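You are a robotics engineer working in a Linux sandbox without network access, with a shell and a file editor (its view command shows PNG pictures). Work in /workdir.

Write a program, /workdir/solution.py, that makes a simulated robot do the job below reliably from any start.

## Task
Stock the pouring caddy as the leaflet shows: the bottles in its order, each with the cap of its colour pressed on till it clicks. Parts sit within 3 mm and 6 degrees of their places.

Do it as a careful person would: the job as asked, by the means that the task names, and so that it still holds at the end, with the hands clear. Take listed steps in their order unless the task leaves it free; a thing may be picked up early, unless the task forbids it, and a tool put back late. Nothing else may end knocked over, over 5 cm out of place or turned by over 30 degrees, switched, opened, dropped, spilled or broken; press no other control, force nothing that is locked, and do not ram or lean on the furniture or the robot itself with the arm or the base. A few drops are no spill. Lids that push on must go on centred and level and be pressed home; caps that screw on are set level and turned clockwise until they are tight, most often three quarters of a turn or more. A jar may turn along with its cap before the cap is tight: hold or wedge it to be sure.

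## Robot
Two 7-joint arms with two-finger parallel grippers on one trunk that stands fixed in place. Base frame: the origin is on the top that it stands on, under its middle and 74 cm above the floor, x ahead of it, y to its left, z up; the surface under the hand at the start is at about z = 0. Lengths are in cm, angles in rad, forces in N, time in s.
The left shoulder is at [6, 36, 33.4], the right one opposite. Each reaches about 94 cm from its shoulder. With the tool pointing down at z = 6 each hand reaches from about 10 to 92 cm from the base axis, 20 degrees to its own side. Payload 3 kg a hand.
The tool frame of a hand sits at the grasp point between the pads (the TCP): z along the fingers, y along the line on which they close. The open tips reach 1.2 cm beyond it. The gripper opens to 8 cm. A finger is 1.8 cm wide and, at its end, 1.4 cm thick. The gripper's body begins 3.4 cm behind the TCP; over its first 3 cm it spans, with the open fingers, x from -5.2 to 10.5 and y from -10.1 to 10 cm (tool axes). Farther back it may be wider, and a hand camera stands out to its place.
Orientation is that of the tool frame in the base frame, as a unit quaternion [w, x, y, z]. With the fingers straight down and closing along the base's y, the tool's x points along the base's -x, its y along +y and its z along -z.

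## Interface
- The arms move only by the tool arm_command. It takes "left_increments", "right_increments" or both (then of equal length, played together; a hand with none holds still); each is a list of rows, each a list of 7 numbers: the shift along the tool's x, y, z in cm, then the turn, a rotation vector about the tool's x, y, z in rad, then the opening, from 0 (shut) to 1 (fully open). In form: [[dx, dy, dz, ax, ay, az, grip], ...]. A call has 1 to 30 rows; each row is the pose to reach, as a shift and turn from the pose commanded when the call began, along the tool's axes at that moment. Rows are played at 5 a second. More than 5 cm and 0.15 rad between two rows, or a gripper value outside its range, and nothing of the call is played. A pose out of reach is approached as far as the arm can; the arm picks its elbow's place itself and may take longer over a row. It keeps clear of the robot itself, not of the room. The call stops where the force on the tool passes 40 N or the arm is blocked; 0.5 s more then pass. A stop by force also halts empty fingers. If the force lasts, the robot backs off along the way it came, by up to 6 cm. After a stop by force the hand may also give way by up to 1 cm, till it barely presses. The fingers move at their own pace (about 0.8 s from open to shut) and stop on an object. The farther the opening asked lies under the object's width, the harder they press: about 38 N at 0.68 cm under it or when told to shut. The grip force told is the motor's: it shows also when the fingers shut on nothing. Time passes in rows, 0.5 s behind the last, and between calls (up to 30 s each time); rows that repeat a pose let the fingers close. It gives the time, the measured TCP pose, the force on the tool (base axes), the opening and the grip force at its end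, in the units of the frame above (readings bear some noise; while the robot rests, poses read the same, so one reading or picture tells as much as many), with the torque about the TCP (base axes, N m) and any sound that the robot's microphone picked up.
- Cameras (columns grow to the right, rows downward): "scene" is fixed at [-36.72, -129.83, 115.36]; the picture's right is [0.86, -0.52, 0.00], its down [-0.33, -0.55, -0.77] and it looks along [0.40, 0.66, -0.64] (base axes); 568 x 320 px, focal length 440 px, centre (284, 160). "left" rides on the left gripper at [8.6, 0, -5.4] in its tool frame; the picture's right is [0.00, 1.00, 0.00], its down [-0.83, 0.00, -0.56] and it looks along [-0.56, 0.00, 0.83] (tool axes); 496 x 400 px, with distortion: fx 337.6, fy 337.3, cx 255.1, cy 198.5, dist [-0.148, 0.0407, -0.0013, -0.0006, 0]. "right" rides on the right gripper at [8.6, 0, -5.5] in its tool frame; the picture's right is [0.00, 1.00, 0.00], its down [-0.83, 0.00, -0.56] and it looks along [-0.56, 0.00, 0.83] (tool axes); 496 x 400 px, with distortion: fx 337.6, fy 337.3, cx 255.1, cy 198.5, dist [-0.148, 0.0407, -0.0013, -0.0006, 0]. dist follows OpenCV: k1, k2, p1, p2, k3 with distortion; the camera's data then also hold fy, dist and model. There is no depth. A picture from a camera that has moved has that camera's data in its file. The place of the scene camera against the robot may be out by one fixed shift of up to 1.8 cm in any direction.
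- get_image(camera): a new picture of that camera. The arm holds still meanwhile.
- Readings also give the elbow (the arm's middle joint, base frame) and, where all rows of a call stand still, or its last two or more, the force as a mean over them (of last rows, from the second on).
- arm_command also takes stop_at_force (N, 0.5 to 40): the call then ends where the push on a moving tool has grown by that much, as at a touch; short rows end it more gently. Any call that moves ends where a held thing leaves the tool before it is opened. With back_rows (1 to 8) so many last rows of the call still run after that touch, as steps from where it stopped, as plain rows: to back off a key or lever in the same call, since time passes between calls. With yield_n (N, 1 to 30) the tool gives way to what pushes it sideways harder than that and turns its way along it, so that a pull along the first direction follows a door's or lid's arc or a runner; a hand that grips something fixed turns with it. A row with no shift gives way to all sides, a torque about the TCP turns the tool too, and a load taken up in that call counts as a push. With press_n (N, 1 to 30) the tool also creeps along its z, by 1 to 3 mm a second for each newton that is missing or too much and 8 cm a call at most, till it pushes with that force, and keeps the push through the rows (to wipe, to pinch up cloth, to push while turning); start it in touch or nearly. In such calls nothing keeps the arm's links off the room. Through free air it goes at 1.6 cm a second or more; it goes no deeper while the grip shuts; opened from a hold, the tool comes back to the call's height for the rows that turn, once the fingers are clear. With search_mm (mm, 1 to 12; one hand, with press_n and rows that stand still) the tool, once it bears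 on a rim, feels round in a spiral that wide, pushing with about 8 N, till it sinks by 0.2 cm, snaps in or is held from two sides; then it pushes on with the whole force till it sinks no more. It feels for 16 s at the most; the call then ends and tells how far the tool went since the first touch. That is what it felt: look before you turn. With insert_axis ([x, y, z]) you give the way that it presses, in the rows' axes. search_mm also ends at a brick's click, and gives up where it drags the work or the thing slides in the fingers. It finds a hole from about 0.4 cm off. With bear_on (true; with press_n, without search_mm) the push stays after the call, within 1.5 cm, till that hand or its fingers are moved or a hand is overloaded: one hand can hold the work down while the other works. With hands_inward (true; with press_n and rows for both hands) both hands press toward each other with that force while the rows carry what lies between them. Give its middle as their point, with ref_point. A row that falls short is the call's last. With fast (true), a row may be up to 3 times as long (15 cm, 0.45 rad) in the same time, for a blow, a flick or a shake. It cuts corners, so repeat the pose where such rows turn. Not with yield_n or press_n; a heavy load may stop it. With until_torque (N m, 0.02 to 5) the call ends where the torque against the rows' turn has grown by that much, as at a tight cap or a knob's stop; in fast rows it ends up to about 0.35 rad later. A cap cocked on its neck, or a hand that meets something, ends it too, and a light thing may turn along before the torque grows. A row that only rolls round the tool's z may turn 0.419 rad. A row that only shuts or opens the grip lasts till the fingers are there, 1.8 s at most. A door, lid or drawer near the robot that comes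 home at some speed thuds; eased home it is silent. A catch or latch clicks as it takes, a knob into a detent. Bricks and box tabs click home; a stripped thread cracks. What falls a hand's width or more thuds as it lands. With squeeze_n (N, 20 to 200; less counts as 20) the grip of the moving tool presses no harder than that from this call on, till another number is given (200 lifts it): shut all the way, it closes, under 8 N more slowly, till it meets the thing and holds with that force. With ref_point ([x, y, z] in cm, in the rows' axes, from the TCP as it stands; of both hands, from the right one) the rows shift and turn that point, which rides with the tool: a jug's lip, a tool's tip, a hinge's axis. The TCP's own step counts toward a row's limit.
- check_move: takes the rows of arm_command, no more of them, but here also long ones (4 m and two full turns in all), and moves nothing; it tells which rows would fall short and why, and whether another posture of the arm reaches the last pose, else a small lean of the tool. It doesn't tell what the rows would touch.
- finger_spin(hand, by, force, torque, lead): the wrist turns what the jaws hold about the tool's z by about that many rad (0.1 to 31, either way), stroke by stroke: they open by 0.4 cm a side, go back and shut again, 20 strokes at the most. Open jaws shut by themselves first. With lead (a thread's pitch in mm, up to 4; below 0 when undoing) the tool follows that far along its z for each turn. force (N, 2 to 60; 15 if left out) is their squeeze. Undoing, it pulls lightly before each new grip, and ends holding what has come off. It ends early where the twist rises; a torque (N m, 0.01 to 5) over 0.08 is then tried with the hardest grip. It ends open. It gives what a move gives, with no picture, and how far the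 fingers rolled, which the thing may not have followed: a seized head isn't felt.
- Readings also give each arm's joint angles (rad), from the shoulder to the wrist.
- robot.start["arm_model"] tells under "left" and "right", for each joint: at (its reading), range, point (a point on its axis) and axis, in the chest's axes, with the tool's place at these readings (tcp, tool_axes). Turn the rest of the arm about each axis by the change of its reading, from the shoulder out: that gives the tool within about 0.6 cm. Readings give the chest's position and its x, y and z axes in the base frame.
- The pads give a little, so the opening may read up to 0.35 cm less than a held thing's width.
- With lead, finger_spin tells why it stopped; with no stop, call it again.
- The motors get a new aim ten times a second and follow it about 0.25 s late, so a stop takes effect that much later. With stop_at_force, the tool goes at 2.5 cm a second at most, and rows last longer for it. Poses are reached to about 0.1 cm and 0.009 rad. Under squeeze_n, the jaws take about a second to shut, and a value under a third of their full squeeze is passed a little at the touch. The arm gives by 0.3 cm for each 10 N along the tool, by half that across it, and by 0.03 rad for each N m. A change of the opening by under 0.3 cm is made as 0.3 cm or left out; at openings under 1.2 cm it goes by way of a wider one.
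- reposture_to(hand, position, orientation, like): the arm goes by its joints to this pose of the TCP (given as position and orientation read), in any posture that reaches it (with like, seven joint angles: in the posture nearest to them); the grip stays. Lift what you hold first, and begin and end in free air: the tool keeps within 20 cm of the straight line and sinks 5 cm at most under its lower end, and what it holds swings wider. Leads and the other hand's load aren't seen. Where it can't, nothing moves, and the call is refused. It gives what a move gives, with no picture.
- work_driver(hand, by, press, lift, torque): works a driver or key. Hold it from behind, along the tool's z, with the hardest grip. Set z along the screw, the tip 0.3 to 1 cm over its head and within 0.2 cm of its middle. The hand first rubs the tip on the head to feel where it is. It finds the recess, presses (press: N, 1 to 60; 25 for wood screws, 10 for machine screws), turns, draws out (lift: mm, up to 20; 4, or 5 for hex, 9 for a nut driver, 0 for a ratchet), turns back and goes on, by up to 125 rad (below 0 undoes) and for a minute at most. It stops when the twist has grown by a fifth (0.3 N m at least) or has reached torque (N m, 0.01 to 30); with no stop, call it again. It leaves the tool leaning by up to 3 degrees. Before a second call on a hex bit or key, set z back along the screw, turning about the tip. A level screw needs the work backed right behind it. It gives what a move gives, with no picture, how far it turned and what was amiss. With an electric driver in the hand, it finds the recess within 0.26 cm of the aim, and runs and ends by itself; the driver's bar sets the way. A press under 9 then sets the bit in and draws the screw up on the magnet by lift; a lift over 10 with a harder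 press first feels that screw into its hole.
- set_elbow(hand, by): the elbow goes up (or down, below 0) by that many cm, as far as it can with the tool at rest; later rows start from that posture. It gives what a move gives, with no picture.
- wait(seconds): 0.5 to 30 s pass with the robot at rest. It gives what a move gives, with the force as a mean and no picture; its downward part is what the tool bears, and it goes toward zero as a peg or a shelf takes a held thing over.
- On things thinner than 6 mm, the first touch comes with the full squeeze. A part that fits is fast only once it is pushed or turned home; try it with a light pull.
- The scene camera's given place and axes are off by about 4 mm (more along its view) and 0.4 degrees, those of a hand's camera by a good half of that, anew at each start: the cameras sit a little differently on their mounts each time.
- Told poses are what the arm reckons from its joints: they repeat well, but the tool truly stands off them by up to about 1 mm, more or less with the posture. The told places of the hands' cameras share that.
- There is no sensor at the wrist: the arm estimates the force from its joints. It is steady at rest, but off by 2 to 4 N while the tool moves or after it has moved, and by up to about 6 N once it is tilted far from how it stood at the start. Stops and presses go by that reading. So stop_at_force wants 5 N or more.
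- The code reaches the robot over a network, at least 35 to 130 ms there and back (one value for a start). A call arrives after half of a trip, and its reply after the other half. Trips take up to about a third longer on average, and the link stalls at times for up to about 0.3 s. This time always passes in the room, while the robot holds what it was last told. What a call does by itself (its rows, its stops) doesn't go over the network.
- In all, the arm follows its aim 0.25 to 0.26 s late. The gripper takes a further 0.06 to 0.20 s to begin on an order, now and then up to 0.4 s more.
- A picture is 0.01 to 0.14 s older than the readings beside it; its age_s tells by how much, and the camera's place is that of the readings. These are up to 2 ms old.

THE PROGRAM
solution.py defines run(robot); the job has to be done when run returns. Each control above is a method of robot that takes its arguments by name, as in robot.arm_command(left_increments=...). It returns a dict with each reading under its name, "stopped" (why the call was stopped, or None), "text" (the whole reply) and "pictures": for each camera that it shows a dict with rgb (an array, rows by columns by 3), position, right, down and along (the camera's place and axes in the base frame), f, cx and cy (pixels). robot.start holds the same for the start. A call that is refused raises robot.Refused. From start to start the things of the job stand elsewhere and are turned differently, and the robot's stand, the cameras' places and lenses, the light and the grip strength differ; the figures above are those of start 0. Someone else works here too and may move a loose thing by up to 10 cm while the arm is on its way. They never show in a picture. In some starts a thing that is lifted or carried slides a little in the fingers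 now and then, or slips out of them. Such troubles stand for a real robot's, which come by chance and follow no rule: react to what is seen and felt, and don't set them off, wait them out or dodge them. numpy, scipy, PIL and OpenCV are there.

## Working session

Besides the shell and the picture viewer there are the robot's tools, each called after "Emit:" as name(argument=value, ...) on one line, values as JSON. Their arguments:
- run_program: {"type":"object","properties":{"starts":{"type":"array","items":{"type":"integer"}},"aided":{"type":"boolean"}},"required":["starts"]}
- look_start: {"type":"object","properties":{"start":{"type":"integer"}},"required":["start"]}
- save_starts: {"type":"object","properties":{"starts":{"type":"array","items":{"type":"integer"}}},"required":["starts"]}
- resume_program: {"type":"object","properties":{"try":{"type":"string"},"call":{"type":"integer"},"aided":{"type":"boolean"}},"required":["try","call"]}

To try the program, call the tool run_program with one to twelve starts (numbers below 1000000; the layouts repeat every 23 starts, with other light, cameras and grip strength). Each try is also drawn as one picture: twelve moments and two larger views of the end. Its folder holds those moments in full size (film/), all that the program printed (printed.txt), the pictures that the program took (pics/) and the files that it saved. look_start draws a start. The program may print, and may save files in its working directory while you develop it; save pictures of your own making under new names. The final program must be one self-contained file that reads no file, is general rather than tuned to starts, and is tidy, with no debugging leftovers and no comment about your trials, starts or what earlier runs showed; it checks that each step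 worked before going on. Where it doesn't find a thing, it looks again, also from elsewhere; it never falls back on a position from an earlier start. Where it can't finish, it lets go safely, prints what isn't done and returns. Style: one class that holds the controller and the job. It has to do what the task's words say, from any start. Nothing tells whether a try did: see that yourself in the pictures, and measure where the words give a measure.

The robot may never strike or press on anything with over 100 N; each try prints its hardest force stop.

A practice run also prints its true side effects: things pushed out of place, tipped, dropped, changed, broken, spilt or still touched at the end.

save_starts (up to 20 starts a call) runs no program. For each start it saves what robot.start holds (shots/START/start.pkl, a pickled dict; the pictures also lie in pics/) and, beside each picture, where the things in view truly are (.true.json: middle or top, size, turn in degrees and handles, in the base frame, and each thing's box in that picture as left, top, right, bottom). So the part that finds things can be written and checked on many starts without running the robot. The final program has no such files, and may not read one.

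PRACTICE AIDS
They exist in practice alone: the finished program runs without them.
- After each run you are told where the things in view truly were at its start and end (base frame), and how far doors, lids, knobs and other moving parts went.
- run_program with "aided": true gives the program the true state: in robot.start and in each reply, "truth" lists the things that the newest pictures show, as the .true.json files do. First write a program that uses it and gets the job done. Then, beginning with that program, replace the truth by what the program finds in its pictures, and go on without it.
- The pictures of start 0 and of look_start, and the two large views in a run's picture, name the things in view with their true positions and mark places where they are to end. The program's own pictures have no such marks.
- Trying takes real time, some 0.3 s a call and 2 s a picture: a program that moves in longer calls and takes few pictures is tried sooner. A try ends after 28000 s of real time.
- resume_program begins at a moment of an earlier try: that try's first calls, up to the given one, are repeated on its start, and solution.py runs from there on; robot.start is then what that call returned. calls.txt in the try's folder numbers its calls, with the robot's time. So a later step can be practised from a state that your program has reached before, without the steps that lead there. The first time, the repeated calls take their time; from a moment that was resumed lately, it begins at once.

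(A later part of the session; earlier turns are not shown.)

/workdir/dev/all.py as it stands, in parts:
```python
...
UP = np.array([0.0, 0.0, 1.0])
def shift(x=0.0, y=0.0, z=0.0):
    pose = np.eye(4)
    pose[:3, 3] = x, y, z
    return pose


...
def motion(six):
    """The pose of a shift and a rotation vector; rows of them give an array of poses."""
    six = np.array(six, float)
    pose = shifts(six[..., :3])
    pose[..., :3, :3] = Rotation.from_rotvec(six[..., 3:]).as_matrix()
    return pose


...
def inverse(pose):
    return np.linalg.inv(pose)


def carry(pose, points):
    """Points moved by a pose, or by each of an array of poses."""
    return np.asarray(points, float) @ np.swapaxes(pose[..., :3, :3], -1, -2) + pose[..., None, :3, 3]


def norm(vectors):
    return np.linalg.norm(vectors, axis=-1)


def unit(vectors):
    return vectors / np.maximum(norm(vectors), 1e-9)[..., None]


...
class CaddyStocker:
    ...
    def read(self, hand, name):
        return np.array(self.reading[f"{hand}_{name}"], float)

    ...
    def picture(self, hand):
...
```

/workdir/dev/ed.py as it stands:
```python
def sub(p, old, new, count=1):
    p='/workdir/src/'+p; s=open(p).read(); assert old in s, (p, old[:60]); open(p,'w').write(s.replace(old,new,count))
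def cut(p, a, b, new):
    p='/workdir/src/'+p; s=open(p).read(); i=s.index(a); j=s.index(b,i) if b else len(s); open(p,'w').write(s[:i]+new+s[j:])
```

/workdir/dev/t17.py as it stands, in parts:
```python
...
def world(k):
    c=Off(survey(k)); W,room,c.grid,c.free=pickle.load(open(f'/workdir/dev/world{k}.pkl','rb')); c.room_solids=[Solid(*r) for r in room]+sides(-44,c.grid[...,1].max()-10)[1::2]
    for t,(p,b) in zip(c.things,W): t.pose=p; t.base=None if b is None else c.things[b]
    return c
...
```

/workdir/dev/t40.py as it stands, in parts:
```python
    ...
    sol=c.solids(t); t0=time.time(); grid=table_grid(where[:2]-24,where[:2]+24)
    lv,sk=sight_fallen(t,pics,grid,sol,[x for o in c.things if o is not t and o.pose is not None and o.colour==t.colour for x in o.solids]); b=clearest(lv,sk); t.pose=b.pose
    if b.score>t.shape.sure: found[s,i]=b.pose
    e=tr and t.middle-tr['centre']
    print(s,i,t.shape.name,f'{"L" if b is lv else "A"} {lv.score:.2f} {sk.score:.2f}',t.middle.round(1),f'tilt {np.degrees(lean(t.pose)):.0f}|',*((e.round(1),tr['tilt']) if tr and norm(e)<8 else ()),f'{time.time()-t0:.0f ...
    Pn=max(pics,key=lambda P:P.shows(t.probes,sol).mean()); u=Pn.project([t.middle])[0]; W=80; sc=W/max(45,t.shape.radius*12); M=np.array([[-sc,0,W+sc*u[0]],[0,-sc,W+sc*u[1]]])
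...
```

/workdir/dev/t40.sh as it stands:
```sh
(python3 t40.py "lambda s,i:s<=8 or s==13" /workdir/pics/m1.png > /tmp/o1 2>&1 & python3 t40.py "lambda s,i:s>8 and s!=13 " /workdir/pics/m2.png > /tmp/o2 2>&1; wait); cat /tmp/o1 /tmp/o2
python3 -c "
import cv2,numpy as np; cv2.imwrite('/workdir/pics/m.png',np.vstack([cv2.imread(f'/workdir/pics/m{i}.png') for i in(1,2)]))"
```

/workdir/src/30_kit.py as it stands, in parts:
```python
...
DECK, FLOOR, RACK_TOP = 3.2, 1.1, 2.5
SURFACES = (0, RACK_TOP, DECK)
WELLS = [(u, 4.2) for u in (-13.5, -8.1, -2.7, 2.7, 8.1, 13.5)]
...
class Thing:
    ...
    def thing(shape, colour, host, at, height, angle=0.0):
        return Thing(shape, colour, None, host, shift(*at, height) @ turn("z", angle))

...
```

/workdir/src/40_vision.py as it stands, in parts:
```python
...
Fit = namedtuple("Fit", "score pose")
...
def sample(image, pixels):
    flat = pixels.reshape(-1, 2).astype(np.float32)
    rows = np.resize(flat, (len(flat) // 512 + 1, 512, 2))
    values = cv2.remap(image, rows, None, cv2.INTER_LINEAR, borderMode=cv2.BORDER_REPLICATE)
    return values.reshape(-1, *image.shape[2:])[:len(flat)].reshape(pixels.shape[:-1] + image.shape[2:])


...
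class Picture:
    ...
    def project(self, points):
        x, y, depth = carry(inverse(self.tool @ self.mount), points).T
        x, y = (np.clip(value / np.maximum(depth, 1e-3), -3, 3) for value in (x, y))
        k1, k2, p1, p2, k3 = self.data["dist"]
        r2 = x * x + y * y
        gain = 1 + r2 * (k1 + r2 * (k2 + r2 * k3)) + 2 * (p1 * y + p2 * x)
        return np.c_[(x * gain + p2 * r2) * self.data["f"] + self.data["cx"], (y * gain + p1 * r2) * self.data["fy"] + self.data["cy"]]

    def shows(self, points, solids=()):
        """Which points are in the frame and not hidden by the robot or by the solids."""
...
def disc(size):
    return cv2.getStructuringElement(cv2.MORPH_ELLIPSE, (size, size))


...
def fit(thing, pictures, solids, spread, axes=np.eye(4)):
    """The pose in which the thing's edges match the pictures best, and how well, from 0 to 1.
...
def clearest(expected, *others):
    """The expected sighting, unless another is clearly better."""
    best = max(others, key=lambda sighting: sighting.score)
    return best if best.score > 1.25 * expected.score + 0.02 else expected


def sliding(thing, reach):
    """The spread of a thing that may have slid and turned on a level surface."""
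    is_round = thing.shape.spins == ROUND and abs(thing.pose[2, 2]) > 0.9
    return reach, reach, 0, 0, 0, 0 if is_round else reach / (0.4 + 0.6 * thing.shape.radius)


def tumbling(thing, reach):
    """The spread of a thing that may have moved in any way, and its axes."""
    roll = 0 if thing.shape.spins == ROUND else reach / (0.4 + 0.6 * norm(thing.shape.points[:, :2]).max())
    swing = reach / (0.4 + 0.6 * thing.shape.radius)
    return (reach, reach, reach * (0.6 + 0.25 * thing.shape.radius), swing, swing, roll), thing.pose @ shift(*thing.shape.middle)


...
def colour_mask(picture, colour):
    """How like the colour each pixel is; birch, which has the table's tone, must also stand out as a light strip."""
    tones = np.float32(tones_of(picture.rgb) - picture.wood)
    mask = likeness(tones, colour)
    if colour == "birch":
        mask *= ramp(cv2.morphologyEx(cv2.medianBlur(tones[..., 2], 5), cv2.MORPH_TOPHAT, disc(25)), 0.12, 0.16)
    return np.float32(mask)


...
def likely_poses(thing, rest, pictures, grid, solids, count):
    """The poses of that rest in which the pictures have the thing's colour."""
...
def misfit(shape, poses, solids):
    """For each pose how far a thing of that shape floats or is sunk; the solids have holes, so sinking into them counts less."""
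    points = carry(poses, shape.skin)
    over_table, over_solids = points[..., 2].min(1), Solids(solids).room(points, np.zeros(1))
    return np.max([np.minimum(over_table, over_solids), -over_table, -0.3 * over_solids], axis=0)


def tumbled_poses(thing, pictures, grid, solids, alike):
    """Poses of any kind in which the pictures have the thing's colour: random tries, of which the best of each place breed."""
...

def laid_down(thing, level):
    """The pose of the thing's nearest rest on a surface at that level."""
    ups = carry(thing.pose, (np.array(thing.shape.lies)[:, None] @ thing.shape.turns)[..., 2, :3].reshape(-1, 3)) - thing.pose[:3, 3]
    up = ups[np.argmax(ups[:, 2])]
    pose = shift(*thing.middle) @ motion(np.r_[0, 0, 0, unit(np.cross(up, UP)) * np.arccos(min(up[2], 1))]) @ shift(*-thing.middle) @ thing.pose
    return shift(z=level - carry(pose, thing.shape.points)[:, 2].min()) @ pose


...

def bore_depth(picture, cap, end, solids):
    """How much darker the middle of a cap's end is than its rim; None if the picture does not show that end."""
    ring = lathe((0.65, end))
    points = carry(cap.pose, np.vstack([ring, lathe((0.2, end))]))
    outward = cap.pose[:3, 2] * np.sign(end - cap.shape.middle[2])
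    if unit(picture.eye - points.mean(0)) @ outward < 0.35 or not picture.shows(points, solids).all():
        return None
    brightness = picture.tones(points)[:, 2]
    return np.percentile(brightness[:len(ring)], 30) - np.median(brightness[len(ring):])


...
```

```bash
cd /workdir/dev && export OMP_NUM_THREADS=1 OPENBLAS_NUM_THREADS=1 && cat > /tmp/e.py <<'E'
import sys; sys.path.insert(0,'/workdir/dev')
from ed import *
sub('40_vision.py','disc(25)), 0.12, 0.16)','disc(25)), 0.10, 0.14)')
cut('40_vision.py','def laid_down(','def bore_depth(','''def laid_down(shape, pose):
    """The nearest pose in which a thing of that shape rests on a level surface."""
    ups = (np.array(shape.lies)[:, None] @ shape.turns)[..., 2, :3].reshape(-1, 3) @ pose[:3, :3].T
    up, middle = ups[np.argmax(ups[:, 2])], carry(pose, [shape.middle])[0]
    pose = motion(np.r_[middle, unit(np.cross(up, UP)) * np.arccos(min(up[2], 1))]) @ shift(*-middle) @ pose
    return shift(z=min(SURFACES - carry(pose, shape.points)[:, 2].min(), key=abs)) @ pose


def apart(shape, pose, other):
    """How far a thing's outline in one pose is from that in the other."""
    return norm(carry(pose, shape.points)[:, None] - carry(other, shape.points)).min(1).max()


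def sight_fallen(thing, pictures, grid, solids, alike, ruled_out):
    """The best sighting of a thing that may lie anywhere on the grid in any way, except in the poses ruled out."""
    shape, rng = thing.shape, np.random.default_rng(0)

    def judge(pose, reach, is_level=False):
        guess = replace(thing, pose=pose)
        score, pose = fit(guess, pictures, solids, *((sliding(guess, reach),) if is_level else tumbling(guess, reach)))
        probes = carry(pose, shape.probes)
        shown = np.array([picture.shows(probes, solids) for picture in pictures])
        fill = np.sum(shown * [sample(colour_mask(picture, thing.colour), picture.project(probes)) for picture in pictures])
        score *= fill / max(shown.sum(), 1.8 * len(probes)) * shown.mean(1).max() * all(apart(shape, pose, wrong) > 0.6 for wrong in ruled_out)
        return Fit(score / (1 + (misfit(shape, pose[None], solids)[0] / 0.8) ** 2), pose)

    pool = [judge(pose, 0.4) for pose in tumbled_poses(thing, pictures, grid, solids, alike)]
    pool += [judge(pose, 0.6, True) for rest in shape.rests for level in SURFACES
             for pose in likely_poses(thing, shift(z=level) @ rest, pictures, grid, solids, 2)]
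    for reach in (0.6, 0.5, 0.4, 0.3, 0.15):
        leaders = []
        for _, pose in sorted(pool, key=lambda sighting: -sighting.score):
            if len(leaders) < 12 * reach and all(apart(shape, pose, leader) > 1.2 for leader in leaders):
                leaders.append(pose)
        for pose in leaders:
            spread, axes = tumbling(replace(thing, pose=pose), reach)
            nudges = motion(rng.normal(size=(5, 6)) * spread * np.linspace(0, 2, 5)[:, None])
            pool += [judge(laid_down(shape, pose), reach, True)] + [judge(nudged, reach) for nudged in axes @ nudges @ inverse(axes) @ pose]
    score, pose = max(pool, key=lambda sighting: sighting.score)
    level = judge(laid_down(shape, pose), 0.15, True)
    return Fit(score, level.pose if level.score > 0.6 * score and apart(shape, pose, level.pose) < 0.55 else pose)


''')
sub('30_kit.py','SURFACES = (0, RACK_TOP, DECK)','SURFACES = np.array([0, RACK_TOP, DECK])')
E
python3 /tmp/e.py; python3 - <<'E'
s=open('/workdir/dev/t40.py').read()
s=s.replace("lv,sk=sight_fallen","b=sight_fallen").replace("for x in o.solids]); b=clearest(lv,sk);","for x in o.solids],[]);").replace("""f'{"L" if b is lv else "A"} {lv.score:.2f} {sk.score:.2f}'""","""f'{"L" if apart(t.shape,b.pose,laid_down(t.shape,b.pose))<.02 else "A"} {b.score:.2f}'""")
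open('/workdir/dev/t40.py','w').write(s)
E
bash t40.sh
```

```text
1 0 bottle L 0.38 [ 31.2 -38.3   1.8] tilt 90| [-0.   0.1 -0. ] 90 9s
1 10 cap L 0.39 [13.1 -6.8  0.8] tilt 90| 7s
1 19 stirrer A 0.46 [35.5 18.9  2.7] tilt 114| [-0.1  0.   0.2] 66 7s
1 18 stirrer A 0.36 [ 21.8 -24.6   0.5] tilt 90| [1.4 0.2 0.3] 90 6s
1 17 measuring cup L 0.33 [44.5 29.4  2.4] tilt 0| 7s
1 14 divider A 0.61 [30.3 15.8  6.2] tilt 1| 7s
1 13 divider L 0.64 [29.6 26.3  0.2] tilt 90| 6s
1 12 split cup L 0.60 [ 44.5 -19.4   2.5] tilt 0| 9s
5 3 bottle L 0.56 [8.3 5.8 1.8] tilt 90| [-0. -0.  0.] 90 10s
6 3 bottle L 0.49 [37.5  2.   5. ] tilt 90| [-0.  -0.   0.1] 90 11s
6 6 cap L 0.53 [34.  -9.6  0.8] tilt 90| 6s
6 18 stirrer A 0.76 [39.3 16.3  3.2] tilt 86| [ 0.1  0.1 -0. ] 94 7s
6 17 measuring cup L 0.48 [15.5 14.1  1.9] tilt 90| [-0.1  0.1  0. ] 90 7s
6 15 canvas A 0.09 [27.2 24.8  5.8] tilt 42| [0.6 4.9 1.8] 180 8s
6 14 divider L 0.66 [44.4 30.8  0.2] tilt 90| 6s
6 13 divider A 0.55 [19.5  2.3  3.2] tilt 1| [ 0.  -0.1 -0.1] 1 6s
6 12 split cup L 0.57 [ 41.9 -10.3   2.5] tilt 0| [-0.   0.1  0. ] 0 9s
8 1 bottle L 0.36 [34.2 -1.9  1.8] tilt 90| [-0.1  0.  -0. ] 90 10s
8 9 cap L 0.55 [17.6 12.8  4.1] tilt 90| 9s
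8 19 stirrer L 0.50 [ 35.8 -28.    0.2] tilt 90| [-0. -0. -0.] 90 6s
8 16 strainer L 0.45 [33.7  1.7  1.8] tilt 74| [-0.  0.  0.] 75 9s
13 10 cap L 0.52 [25.3 46.   0.8] tilt 90| 7s
13 13 divider A 0.72 [40.3  9.7  2. ] tilt 124| [-0.   0.   0.1] 123 7s
10 5 bottle L 0.26 [34.2 -0.5  8.1] tilt 0| [-0.   0.1  0.1] 0 11s
10 8 cap L 0.60 [16.  16.4  0.8] tilt 90| 6s
10 19 stirrer L 0.43 [46.4 -5.8  0.2] tilt 90| 7s
10 18 stirrer L 0.49 [38.2 16.1  0.2] tilt 90| [ 0.2  0.1 -0. ] 90 7s
10 17 measuring cup A 0.64 [32.9 25.8  4.9] tilt 130| [-0.   0.   0.1] 50 8s
10 16 strainer L 0.41 [14.4 -6.1  2.7] tilt 180| [ 0.  -0.1 -0. ] 180 7s
10 15 canvas A 0.54 [34.5 34.6  0.7] tilt 180| [ 0.1  0.1 -0.2] 0 7s
10 14 divider A 0.54 [ 63.6 -16.4   2. ] tilt 88| [-0.  -0.  -0.2] 90 5s
10 13 divider L 0.67 [ 27.2 -25.3   0.2] tilt 90| [ 0.  0. -0.] 90 6s
10 12 split cup A 0.54 [39.6 34.7  4.9] tilt 107| [ 0.  -0.  -0.1] 76 11s
16 17 measuring cup L 0.60 [ 32.5 -27.5   1.9] tilt 90| [-0.  -0.1  0. ] 90 7s
16 16 strainer L 0.44 [31.5 31.4  1.8] tilt 74| [-0.1 -0.1  0. ] 74 8s
16 14 divider A 0.57 [42.5 12.3  0.4] tilt 84| [-0.1 -0.   0.2] 90 7s
16 12 split cup L 0.65 [33.8 -7.6  5.7] tilt 0| [-0.1  0.   0.1] 0 10s
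18 1 bottle L 0.31 [31.7 -4.5  8.1] tilt 0| [ 0.  -0.   0.1] 0 11s
18 10 cap L 0.42 [23.8  3.3  4. ] tilt 90| 9s
18 19 stirrer A 0.53 [33.2 -1.5  4.1] tilt 66| 8s
18 18 stirrer A 0.55 [ 27.1 -15.4   2.2] tilt 109| 7s
18 17 measuring cup A 0.55 [34.1  3.6  4.9] tilt 127| [-0.   0.1  0.2] 54 9s
18 12 split cup L 0.59 [44.9 17.6  5. ] tilt 0| [-0.1  0.1 -0.1] 90 11s
20 13 divider L 0.77 [36.6 13.6  3.4] tilt 90| 8s
```

```bash
cd /workdir && ls && wc -l src/*.py && cat src/10_geometry.py src/30_kit.py
```

```text
dev
pics
runs
shots
show.py
solution.py
src
src_ctx5
src_ctx6
start0
  158 src/10_geometry.py
  168 src/20_arms.py
  246 src/30_kit.py
  377 src/40_vision.py
  216 src/50_motion.py
  224 src/60_seeing.py
  300 src/70_handling.py
   84 src/80_job.py
 1773 total
"""Stocks the pouring caddy as its leaflet shows.

Lengths are in cm, angles in rad, forces in N. A pose is a 4 x 4 matrix. The file has four
layers: rigid motions and solids, the arms' geometry, the kit's shapes with the vision that
fits them to pictures, and the class that drives the robot through the job.
"""
import heapq
import itertools
from collections import namedtuple
from contextlib import suppress
from dataclasses import dataclass, field, replace
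from functools import cached_property, lru_cache

import cv2
import numpy as np
from scipy import ndimage
from scipy.spatial.transform import Rotation

# ------------------------------------------------------------------ rigid motions and solids

UP = np.array([0.0, 0.0, 1.0])


def shift(x=0.0, y=0.0, z=0.0):
    pose = np.eye(4)
    pose[:3, 3] = x, y, z
    return pose


def shifts(vectors):
    """The poses of an array of shifts."""
    poses = np.tile(np.eye(4), np.shape(vectors)[:-1] + (1, 1))
    poses[..., :3, 3] = vectors
    return poses


def turn(axis, angle):
    """A turn about "x", "y" or "z"; an array of angles gives an array of poses."""
    i, j = {"x": (1, 2), "y": (2, 0), "z": (0, 1)}[axis]
    pose = np.tile(np.eye(4), np.shape(angle) + (1, 1))
    pose[..., i, i] = pose[..., j, j] = np.cos(angle)
    pose[..., j, i] = np.sin(angle)
    pose[..., i, j] = -np.sin(angle)
    return pose


def motion(six):
    """The pose of a shift and a rotation vector; rows of them give an array of poses."""
    six = np.array(six, float)
    pose = shifts(six[..., :3])
    pose[..., :3, :3] = Rotation.from_rotvec(six[..., 3:]).as_matrix()
    return pose


def six_of(pose):
    return np.r_[pose[:3, 3], Rotation.from_matrix(pose[:3, :3]).as_rotvec()]


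def inverse(pose):
    return np.linalg.inv(pose)


def carry(pose, points):
    """Points moved by a pose, or by each of an array of poses."""
    return np.asarray(points, float) @ np.swapaxes(pose[..., :3, :3], -1, -2) + pose[..., None, :3, 3]


def norm(vectors):
    return np.linalg.norm(vectors, axis=-1)


def unit(vectors):
    return vectors / np.maximum(norm(vectors), 1e-9)[..., None]


def around(count):
    return np.arange(count) * 2 * np.pi / count


def heading(vector):
    return np.arctan2(vector[1], vector[0])


def lean(pose):
    """The angle between a pose's z and the vertical."""
    return np.arccos(np.clip(pose[..., 2, 2], -1, 1))


# A box, or a cylinder about its z, grown all round by pad.
Solid = namedtuple("Solid", "pose half round pad", defaults=(False, 0.0))


def box(low, high, pose=np.eye(4)):
    low, high = np.array(low, float), np.array(high, float)
    return Solid(pose @ shift(*(low + high) / 2), (high - low) / 2)


def drum(radius, low, high, pose=np.eye(4)):
    return box((-radius, -radius, low), (radius, radius, high), pose)._replace(round=True)


def floor_at(level):
    return box((-200, -200, -50), (200, 200, level))


def balls(spheres):
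    return [Solid(shift(*sphere[:3]), np.zeros(3), False, sphere[3]) for sphere in spheres]


def sphere_gap(centres, radii, others, other_radii):
    """For each row the least gap between two sets of spheres."""
    squares = (centres ** 2).sum(2)[:, :, None] + (others ** 2).sum(2)[:, None] - 2 * centres @ np.swapaxes(others, 1, 2)
    return (np.sqrt(np.abs(squares)) - radii[:, None] - other_radii).min((1, 2), initial=Solids.FAR)


class Solids:
    """A set of solids that answers distance and line-of-sight questions."""
    FAR = 5.0

    def __init__(self, solids):
        poses, self.half, self.round, self.pad = (np.array(column) for column in zip(*solids))
        self.axes, self.middle = poses[:, :3, :3], poses[:, :3, 3]
        self.bound = norm(self.half) + self.pad

    def room(self, centres, radii):
        """The least gap to the solids, up to FAR, for each row of spheres."""
        points = centres.reshape(-1, 3)
        radii = np.broadcast_to(radii, centres.shape[:-1]).ravel()
        apart = (points ** 2).sum(1)[:, None] + (self.middle ** 2).sum(1) - 2 * points @ self.middle.T
        i, j = np.nonzero(apart < (radii[:, None] + self.bound + self.FAR) ** 2)
        local = np.abs(np.einsum("nab,na->nb", self.axes[j], points[i] - self.middle[j]))
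        out = local - self.half[j]
        is_round = self.round[j]
        out[is_round, 0] = norm(local[is_round, :2]) - self.half[j[is_round], 0]
        out[is_round, 1] = -99.0
        gaps = norm(np.maximum(out, 0)) + np.minimum(out.max(1), 0) - self.pad[j] - radii[i]
        least = np.full(len(centres), self.FAR)
        np.minimum.at(least, i // centres.shape[1], gaps)
        return least

    def hide(self, eye, points, grow=0.0):
        """Which points the solids hide from the eye."""
        rays = points - eye
        to_middle = self.middle - eye
        along = np.clip(rays @ to_middle.T / (rays ** 2).sum(1)[:, None], 0, 1)
        miss = (to_middle ** 2).sum(1) - 2 * along * (rays @ to_middle.T) + along ** 2 * (rays ** 2).sum(1)[:, None]
        i, j = np.nonzero(miss < (self.bound + grow) ** 2)
        start = np.einsum("nab,na->nb", self.axes[j], -to_middle[j])
        way = np.einsum("nab,na->nb", self.axes[j], rays[i]) + 1e-9
        half = self.half[j] + (self.pad[j] + grow)[:, None]
        ends = np.sort([(-half - start) / way, (half - start) / way], axis=0)
        enter, leave = np.maximum(ends[0].max(1), 0), np.minimum(ends[1].min(1), 1)
        nearest = np.clip(-(start * way)[:, :2].sum(1) / (way[:, :2] ** 2).sum(1), enter, leave)
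        off_axis = norm(start[:, :2] + nearest[:, None] * way[:, :2])
        hit = (enter < leave) & (~self.round[j] | (off_axis < half[:, 0]))
        return np.bincount(i[hit], minlength=len(points)) > 0


# ----------------------------------------------------------------------------------- the kit

# A convex piece of a thing's outline. Its colour gates the search for its edges ("own" is the
# thing's colour); light is +1 or -1 if it is known to be lighter or darker than what is around it.
Part = namedtuple("Part", "points colour light", defaults=("own", 0))
# A way to hold a thing: the tool's pose in the thing's frame and the width between the pads.
# In a loose grip the thing may twist, so that is good only for taking it to a handier place.
Grip = namedtuple("Grip", "pose width cost loose", defaults=(False,))
ROUND = 24
UPRIGHT, ON_SIDE, ON_FACE, ON_HEAD = np.eye(4), turn("y", -np.pi / 2), turn("x", np.pi / 2), turn("y", np.pi)
ACROSS = turn("z", np.pi / 2)


def lathe(*profile, at=(0, 0)):
    return np.array([(at[0] + r * np.cos(a), at[1] + r * np.sin(a), z) for r, z in profile for a in around(32)])


def block(width, depth, *heights, at=(0, 0)):
    return np.array([(at[0] + i * width / 2, at[1] + j * depth / 2, z) for i in (-1, 1) for j in (-1, 1) for z in heights])


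def blade(*profile):
    """A 3 mm plate in the xz plane, from half widths and heights."""
    return np.array([(i * half, j * 0.15, z) for half, z in profile for i in (-1, 1) for j in (-1, 1)])


def grips(width, *ways, cost=0.0, frame=UPRIGHT):
    """Grips that close along y, from (tilt in degrees toward x, TCP x, TCP z), each with the camera on either side."""
    return [Grip(frame @ shift(x, 0, z) @ turn("y", np.radians(tilt)) @ DOWN @ turn("z", side), width, cost + min(abs(tilt) / 15, 3))
            for tilt, x, z in ways for side in (0, np.pi)]


def all_round(width, *spots, frame=UPRIGHT):
    """Grips on each of the spots (x, z), tilted from above to below."""
    return grips(width, *((tilt, x, z) for tilt in range(0, 181, 15) for x, z in spots), cost=2, frame=frame)


def opening_for(grip):
    return max(grip.width + 0.9, 1.3)


def is_over_table(tools, grip):
    """In which of the tool poses the hand points downward and is clear of the table."""
    spheres = hand_spheres(opening_for(grip))
    return (tools[:, 2, 2] < -0.4) & ((carry(tools, spheres[:, :3])[..., 2] - spheres[:, 3]).min(1) > 0.05)


def with_load(spheres, thing, grip):
    own = thing.shape.spheres
    return np.vstack([spheres, np.c_[carry(inverse(grip.pose), own[:, :3]), own[:, 3]]])


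@dataclass(frozen=True, eq=False)
class Shape:
    """A kind of thing, in a frame that stands on the middle of its foot as it does in the caddy."""
    name: str
    parts: list
    solids: list
    spins: int = 2       # Turns about z under which it looks the same.
    grips: list = ()
    lies: list = (UPRIGHT,)  # How it can rest on a table, the usual way first.
    entry: float = 2.1   # Height over its seat at which it starts to slide in.
    sure: float = 0.15   # Score from which a sighting of it counts.
    spares: list = ()    # More grips, for when it has fallen over or is hemmed in.
    squeeze: int = 200
    corner: tuple = ()   # For sharp edges: x and y of the corner that goes in first, negated for a socket,
    cant: float = 0.5    # and how much lower than the far side that corner is held.

    @cached_property
    def points(self):
        return np.vstack([part.points for part in self.parts])

    @cached_property
    def middle(self):
        return (self.points.min(0) + self.points.max(0)) / 2

    @cached_property
    def radius(self):
        return norm(self.points - self.middle).max()

    @cached_property
    def clearing(self):
        """How far a hand goes straight up from it, or with it, before it may go sideways."""
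        return max(self.entry, 1.8) + 0.8

    @cached_property
    def probes(self):
        """Points spread through its first part."""
        points = self.parts[0].points
        return points[np.random.default_rng(0).integers(len(points), size=(60, 3))].mean(1)

    @cached_property
    def skin(self):
        """Its outermost points and some between them."""
        rng = np.random.default_rng(0)
        pairs, shares = self.points[rng.integers(len(self.points), size=(2, 120))], rng.uniform(size=(120, 1))
        return np.vstack([self.points[::1 + len(self.points) // 80], shares * pairs[0] + (1 - shares) * pairs[1]])

    @cached_property
    def turns(self):
        return turn("z", around(self.spins))

    @cached_property
    def spare_grips(self):
        """The spares in which the open hand is clear of the thing."""
        hands = [hand_spheres(opening_for(grip)) for grip in self.spares]
        return [grip for grip, hand in zip(self.spares, hands) if Solids(self.solids).room(carry(grip.pose[None], hand[:, :3]), hand[:, 3]) > 0.2]

    @cached_property
    def ways_in(self):
        """For each corner that can lead: that corner, and the poses over the rim that edge it in.

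        They are: canted above the opening, the corner dipped into it, the corner pressed against
        the opening's sides, upright, and centred.
        """
        ways = []
        for spin, side in itertools.product(self.turns[::max(self.spins // 12, 1)], (1, -1)):
            half = np.array([side * self.corner[0], self.corner[1], 0])
            corner, slope, outward = carry(spin, [half * np.sign(self.corner[0]), np.divide(
                self.cant / 2 * np.sign(self.corner[0]), half, out=np.zeros(3), where=half != 0), np.sign(half)])
            canted = shift(*corner) @ motion(np.r_[0, 0, 0, np.cross(UP, slope)]) @ shift(*-corner)
            steps = shifts([out * outward + height * UP for out, height in ((-0.25, 0.3), (-0.25, -0.3), (0.15, -0.3), (0.15, -0.55), (0, -0.75))])
            ways.append((corner, steps @ ([canted] * 3 + [UPRIGHT] * 2)))
        return ways

    @cached_property
    def rests(self):
        """Its poses on a table, with its middle over the origin."""
        centred = [pose @ shift(*-self.middle) for pose in self.lies]
        return [shift(z=-carry(pose, self.points)[:, 2].min()) @ pose for pose in centred]

    def best_rest(self, grip):
        """The index of the first rest in which a hand with that grip is clear of the table."""
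        return next((index for index, rest in enumerate(self.rests) if is_over_table(rest @ self.turns @ grip.pose, grip).any()), len(self.rests))

    @cached_property
    def spheres(self):
        half = self.points.max(0) - self.middle
        radius = half.min() if half.min() > 0.5 else 0.6
        spots = [np.linspace(radius - size, size - radius, int(np.ceil(size / radius - 0.1))) if size > 1.1 * radius else [0] for size in half]
        return np.array([(*self.middle + spot, 1.15 * radius + 0.1) for spot in itertools.product(*spots)])


ORDER = ("green", "red", "yellow", "purple", "orange", "blue")
DECK, FLOOR, RACK_TOP = 3.2, 1.1, 2.5
SURFACES = np.array([0, RACK_TOP, DECK])
WELLS = [(u, 4.2) for u in (-13.5, -8.1, -2.7, 2.7, 8.1, 13.5)]
POCKET, CUP_HOLE, STRAINER_HOLE, POST = (-11.8, -3.4), (-3.6, -3.4), (3.2, -3.4), (10.0, -3.4)
SLOTS = [(15.5, -1.6), (15.5, -5.2)]
RIBS = (-1.3, 1.3)
RACK_SLOTS = [shift(u, 0, 0.5) @ turn("z", np.pi / 2) for u in (-7.5, -2.5, 2.5, 7.5)]

CADDY = Shape(
    "caddy",
    [Part(block(35.6, 15, 0, DECK), light=-1), Part(block(35.6, 15, DECK), None), Part(block(3.18, 3.18, 4.2, at=POST), None, 1),
     Part(block(7.94, 5.14, DECK, at=POCKET), None), *(Part(block(1.87, 0.42, DECK, at=at), None, -1) for at in SLOTS),
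     *(Part(lathe((r, DECK), at=at), None) for at, r in [(CUP_HOLE, 1.96), (STRAINER_HOLE, 1.25)] + [(at, 1.85) for at in WELLS])],
    [box((-17.8, -7.5, 0), (17.8, 7.5, DECK)), box((-1.6, -1.6, DECK), (1.6, 1.6, 4.2), shift(*POST))], spins=1, sure=0.3)
LEAFLET = Shape("leaflet", [Part(block(15, 42, 0, at=(7.5, 0)))], [box((0, -21.5, 0), (13, 21.5, 30.5), turn("y", np.pi / 6))])
RACK = Shape("rack", [Part(block(19, 6, RACK_TOP), None), Part(block(19, 6, 0, RACK_TOP), None, -1)],
             [box((-9.5, -3, 0), (9.5, 3, RACK_TOP))], spins=1)
BOTTLE = Shape(
    "bottle",
    [Part(lathe((1.7, 0), (1.8, 0.15), (1.8, 6.0), (1.65, 6.5), (1.2, 7.0))),
     Part(lathe((1.13, 7.0), (1.13, 8.0)), "white"), Part(lathe((0.48, 8.0), (0.2, 9.8)), "white")],
    [drum(1.8, 0, 6.4), drum(1.4, 6.4, 7), drum(1.13, 7, 8), drum(0.4, 8, 9.8)], ROUND,
    grips(2.26, (0, 0, 8.25), (20, 0.2, 8.45), (35, 0.4, 8.5)) + grips(3.6, (45, 0.3, 5.5), cost=1), [UPRIGHT, ON_SIDE], sure=0.11,
    spares=grips(2.26, (50, 0.4, 8.4), (63, 0.4, 8.3), cost=2) + all_round(3.6, (0.3, 1.5), (0.3, 3.5), (0.3, 5.5)), squeeze=20)
CAP = Shape(
    "cap", [Part(lathe((0.85, 0), (0.85, 2.15), (0.65, 2.4)))], [drum(0.85, 0, 2.4)], ROUND,
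    grips(1.7, (0, 0, 1.9), (45, 0.75, 1.55), (90, 0.5, 1.2), (135, 0.2, 0.9), (180, 0, 0.5)),
    [ON_SIDE, UPRIGHT, ON_HEAD], entry=1.8, sure=0.27)
SPLIT_CUP = Shape(
    "split cup", [Part(block(5, 7.8, 0, 5), None), Part(block(5, 7.8, 5), None, 1)],
    [box((-2.5, -3.9, 0), (2.5, 3.9, 0.3))] + [box(low, high, turn("z", side)) for side in (0, np.pi) for low, high in (
        ((2.2, -3.9, 0), (2.5, 3.9, 5)), ((-2.5, 3.6, 0), (2.5, 3.9, 5)))],
    grips=grips(0.3, (0, 0, 4.7), *((side * tilt, side * x, 4.9) for tilt, x in ((20, 0.4), (40, 0.8)) for side in (-1, 1)), frame=shift(y=3.75)),
    lies=[UPRIGHT, ON_SIDE, ON_FACE, ON_HEAD], sure=0.3, corner=(2.5, 3.9),
    spares=all_round(5, (0, 0.5), (0, 4.5), (2.9, 0.6), (2.9, 4.4), frame=ACROSS))
DIVIDER = Shape(
    "divider", [Part(blade((2.15, 0), (2.15, 4.9), (1.1, 6.6)))], [box((-2.15, -0.15, 0), (2.15, 0.15, 5.7)), box((-1.4, -0.15, 5.7), (1.4, 0.15, 6.6))],
    grips=grips(0.3, (0, 0, 6.3)) + grips(0.3, (12, 2.2, 5.4), (18, 2.1, 5.6), (25, 2.0, 5.8), (35, 1.7, 6.1), cost=0.5),
    lies=[ON_FACE], entry=4.7, corner=(2.15, 0), spares=all_round(4.3, (1.2, 4.9), frame=ACROSS))
STIRRER = Shape(
    "stirrer", [Part(block(1.8, 0.3, 0, 11.5), None)], [box((-0.9, -0.15, 0), (0.9, 0.15, 11.5))],
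    grips=grips(0.3, *((tilt, 0, 10.6) for tilt in (0, 20, 40, 60))) + grips(1.8, (0, 0, 10.6), (20, 0, 10.6), (40, 0, 10.6), cost=2, frame=ACROSS),
    lies=[ON_FACE], sure=0.3, corner=(0.9, 0), spares=all_round(1.8, (1.2, 10.6), (1.2, 6.5), (1.2, 0.9), frame=ACROSS))
CANVAS = Shape(
    "canvas", [Part(block(5, 5, 0, 1.8), light=-1)], [box((-2.5, -2.5, 0), (2.5, 2.5, 1.8))], 4,
    grips(5, (0, 0, 1.45), (0, 1.2, 1.7), (20, 0, 1.7), (20, 1.2, 1.7), (35, 0.8, 1.7), (50, 0.8, 1.7)), [UPRIGHT, ON_SIDE],
    entry=1.0, sure=0.25, corner=(-1.65, -1.65), cant=0.45, spares=all_round(5, (0, 0.3), (2.1, 0.3), (2.1, 1.5)), squeeze=30)
STRAINER = Shape(
    "strainer", [Part(lathe((2.4, 4.4), (2.4, 5.3))), Part(lathe((1.1, 0), (1.2, 0.2), (1.2, 2.4)))],
    [drum(1.2, 0, 2.6), drum(1.8, 2.6, 4.0), drum(2.4, 4.0, 5.3)], ROUND, grips(4.8, (0, 0, 5.1), (20, 0, 5.2), (35, 0, 5.2), (50, 0, 5.2)),
    [UPRIGHT, turn("y", -1.29), ON_HEAD], spares=all_round(4.8, (0.2, 4.85)) + all_round(2.4, (0.2, 0.6)), squeeze=20)
MEASURING_CUP = Shape(
    "measuring cup", [Part(lathe((1.9, 0), (1.9, 4.8)))], [drum(1.9, 0, 4.8)], ROUND,
    grips(3.8, (0, 0, 4.4), (20, 0, 4.4), (35, 0, 4.4), (50, 0, 4.4)), [UPRIGHT, ON_SIDE, ON_HEAD],
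    sure=0.2, corner=(1.9, 0), cant=0.7, spares=all_round(3.8, (0.3, 0.4), (0.3, 2.4), (0.3, 4.4)), squeeze=20)
PAD_PROFILE = [(0.947, -0.589)] + [(0.377 + 0.57 * np.cos(a), 0.566 + 0.57 * np.sin(a)) for a in np.linspace(0, np.pi / 2, 5)]
PADS = Shape("open pads", [Part(np.array([(i * x, side * y, z) for x, z in PAD_PROFILE for i in (-1, 1) for y in (4.04, 4.91)]), None, -1)
                           for side in (-1, 1)], [])


@dataclass(eq=False)
class Thing:
    shape: Shape
    colour: str
    pose: np.ndarray = None   # None while it is lost or in a hand.
    host: "Thing" = None      # What it belongs in or on,
    seat: np.ndarray = None   # and where, in that thing's frame.
    base: "Thing" = None      # What it is in or on now.

    def __str__(self):
        return f"{self.colour} {self.shape.name}"

    @property
    def middle(self):
        return carry(self.pose, [self.shape.middle])[0]

    @property
    def probes(self):
        return carry(self.pose, self.shape.probes)

    @property
    def solids(self):
        return [solid._replace(pose=self.pose @ solid.pose) for solid in self.shape.solids]

    @property
    def goal(self):
        return self.host.pose @ self.seat


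def stock_list(caddy):
    """The things that go into the caddy, in the order of the leaflet's steps."""
    def thing(shape, colour, host, at, height, angle=0.0):
        return Thing(shape, colour, None, host, shift(*at, height) @ turn("z", angle))

    bottles = [thing(BOTTLE, colour, caddy, well, FLOOR) for colour, well in zip(ORDER, WELLS)]
    cup = thing(SPLIT_CUP, "white", caddy, POCKET, FLOOR, np.pi / 2)
    return [*bottles, *(thing(CAP, bottle.colour, bottle, (0, 0), 8.0) for bottle in bottles),
            cup, *(thing(DIVIDER, "teal", cup, (0, rib), 0.3) for rib in RIBS),
            thing(CANVAS, "black", caddy, POST, DECK), thing(STRAINER, "pink", caddy, STRAINER_HOLE, FLOOR),
            thing(MEASURING_CUP, "sky", caddy, CUP_HOLE, FLOOR), *(thing(STIRRER, "birch", caddy, slot, FLOOR) for slot in SLOTS)]
```

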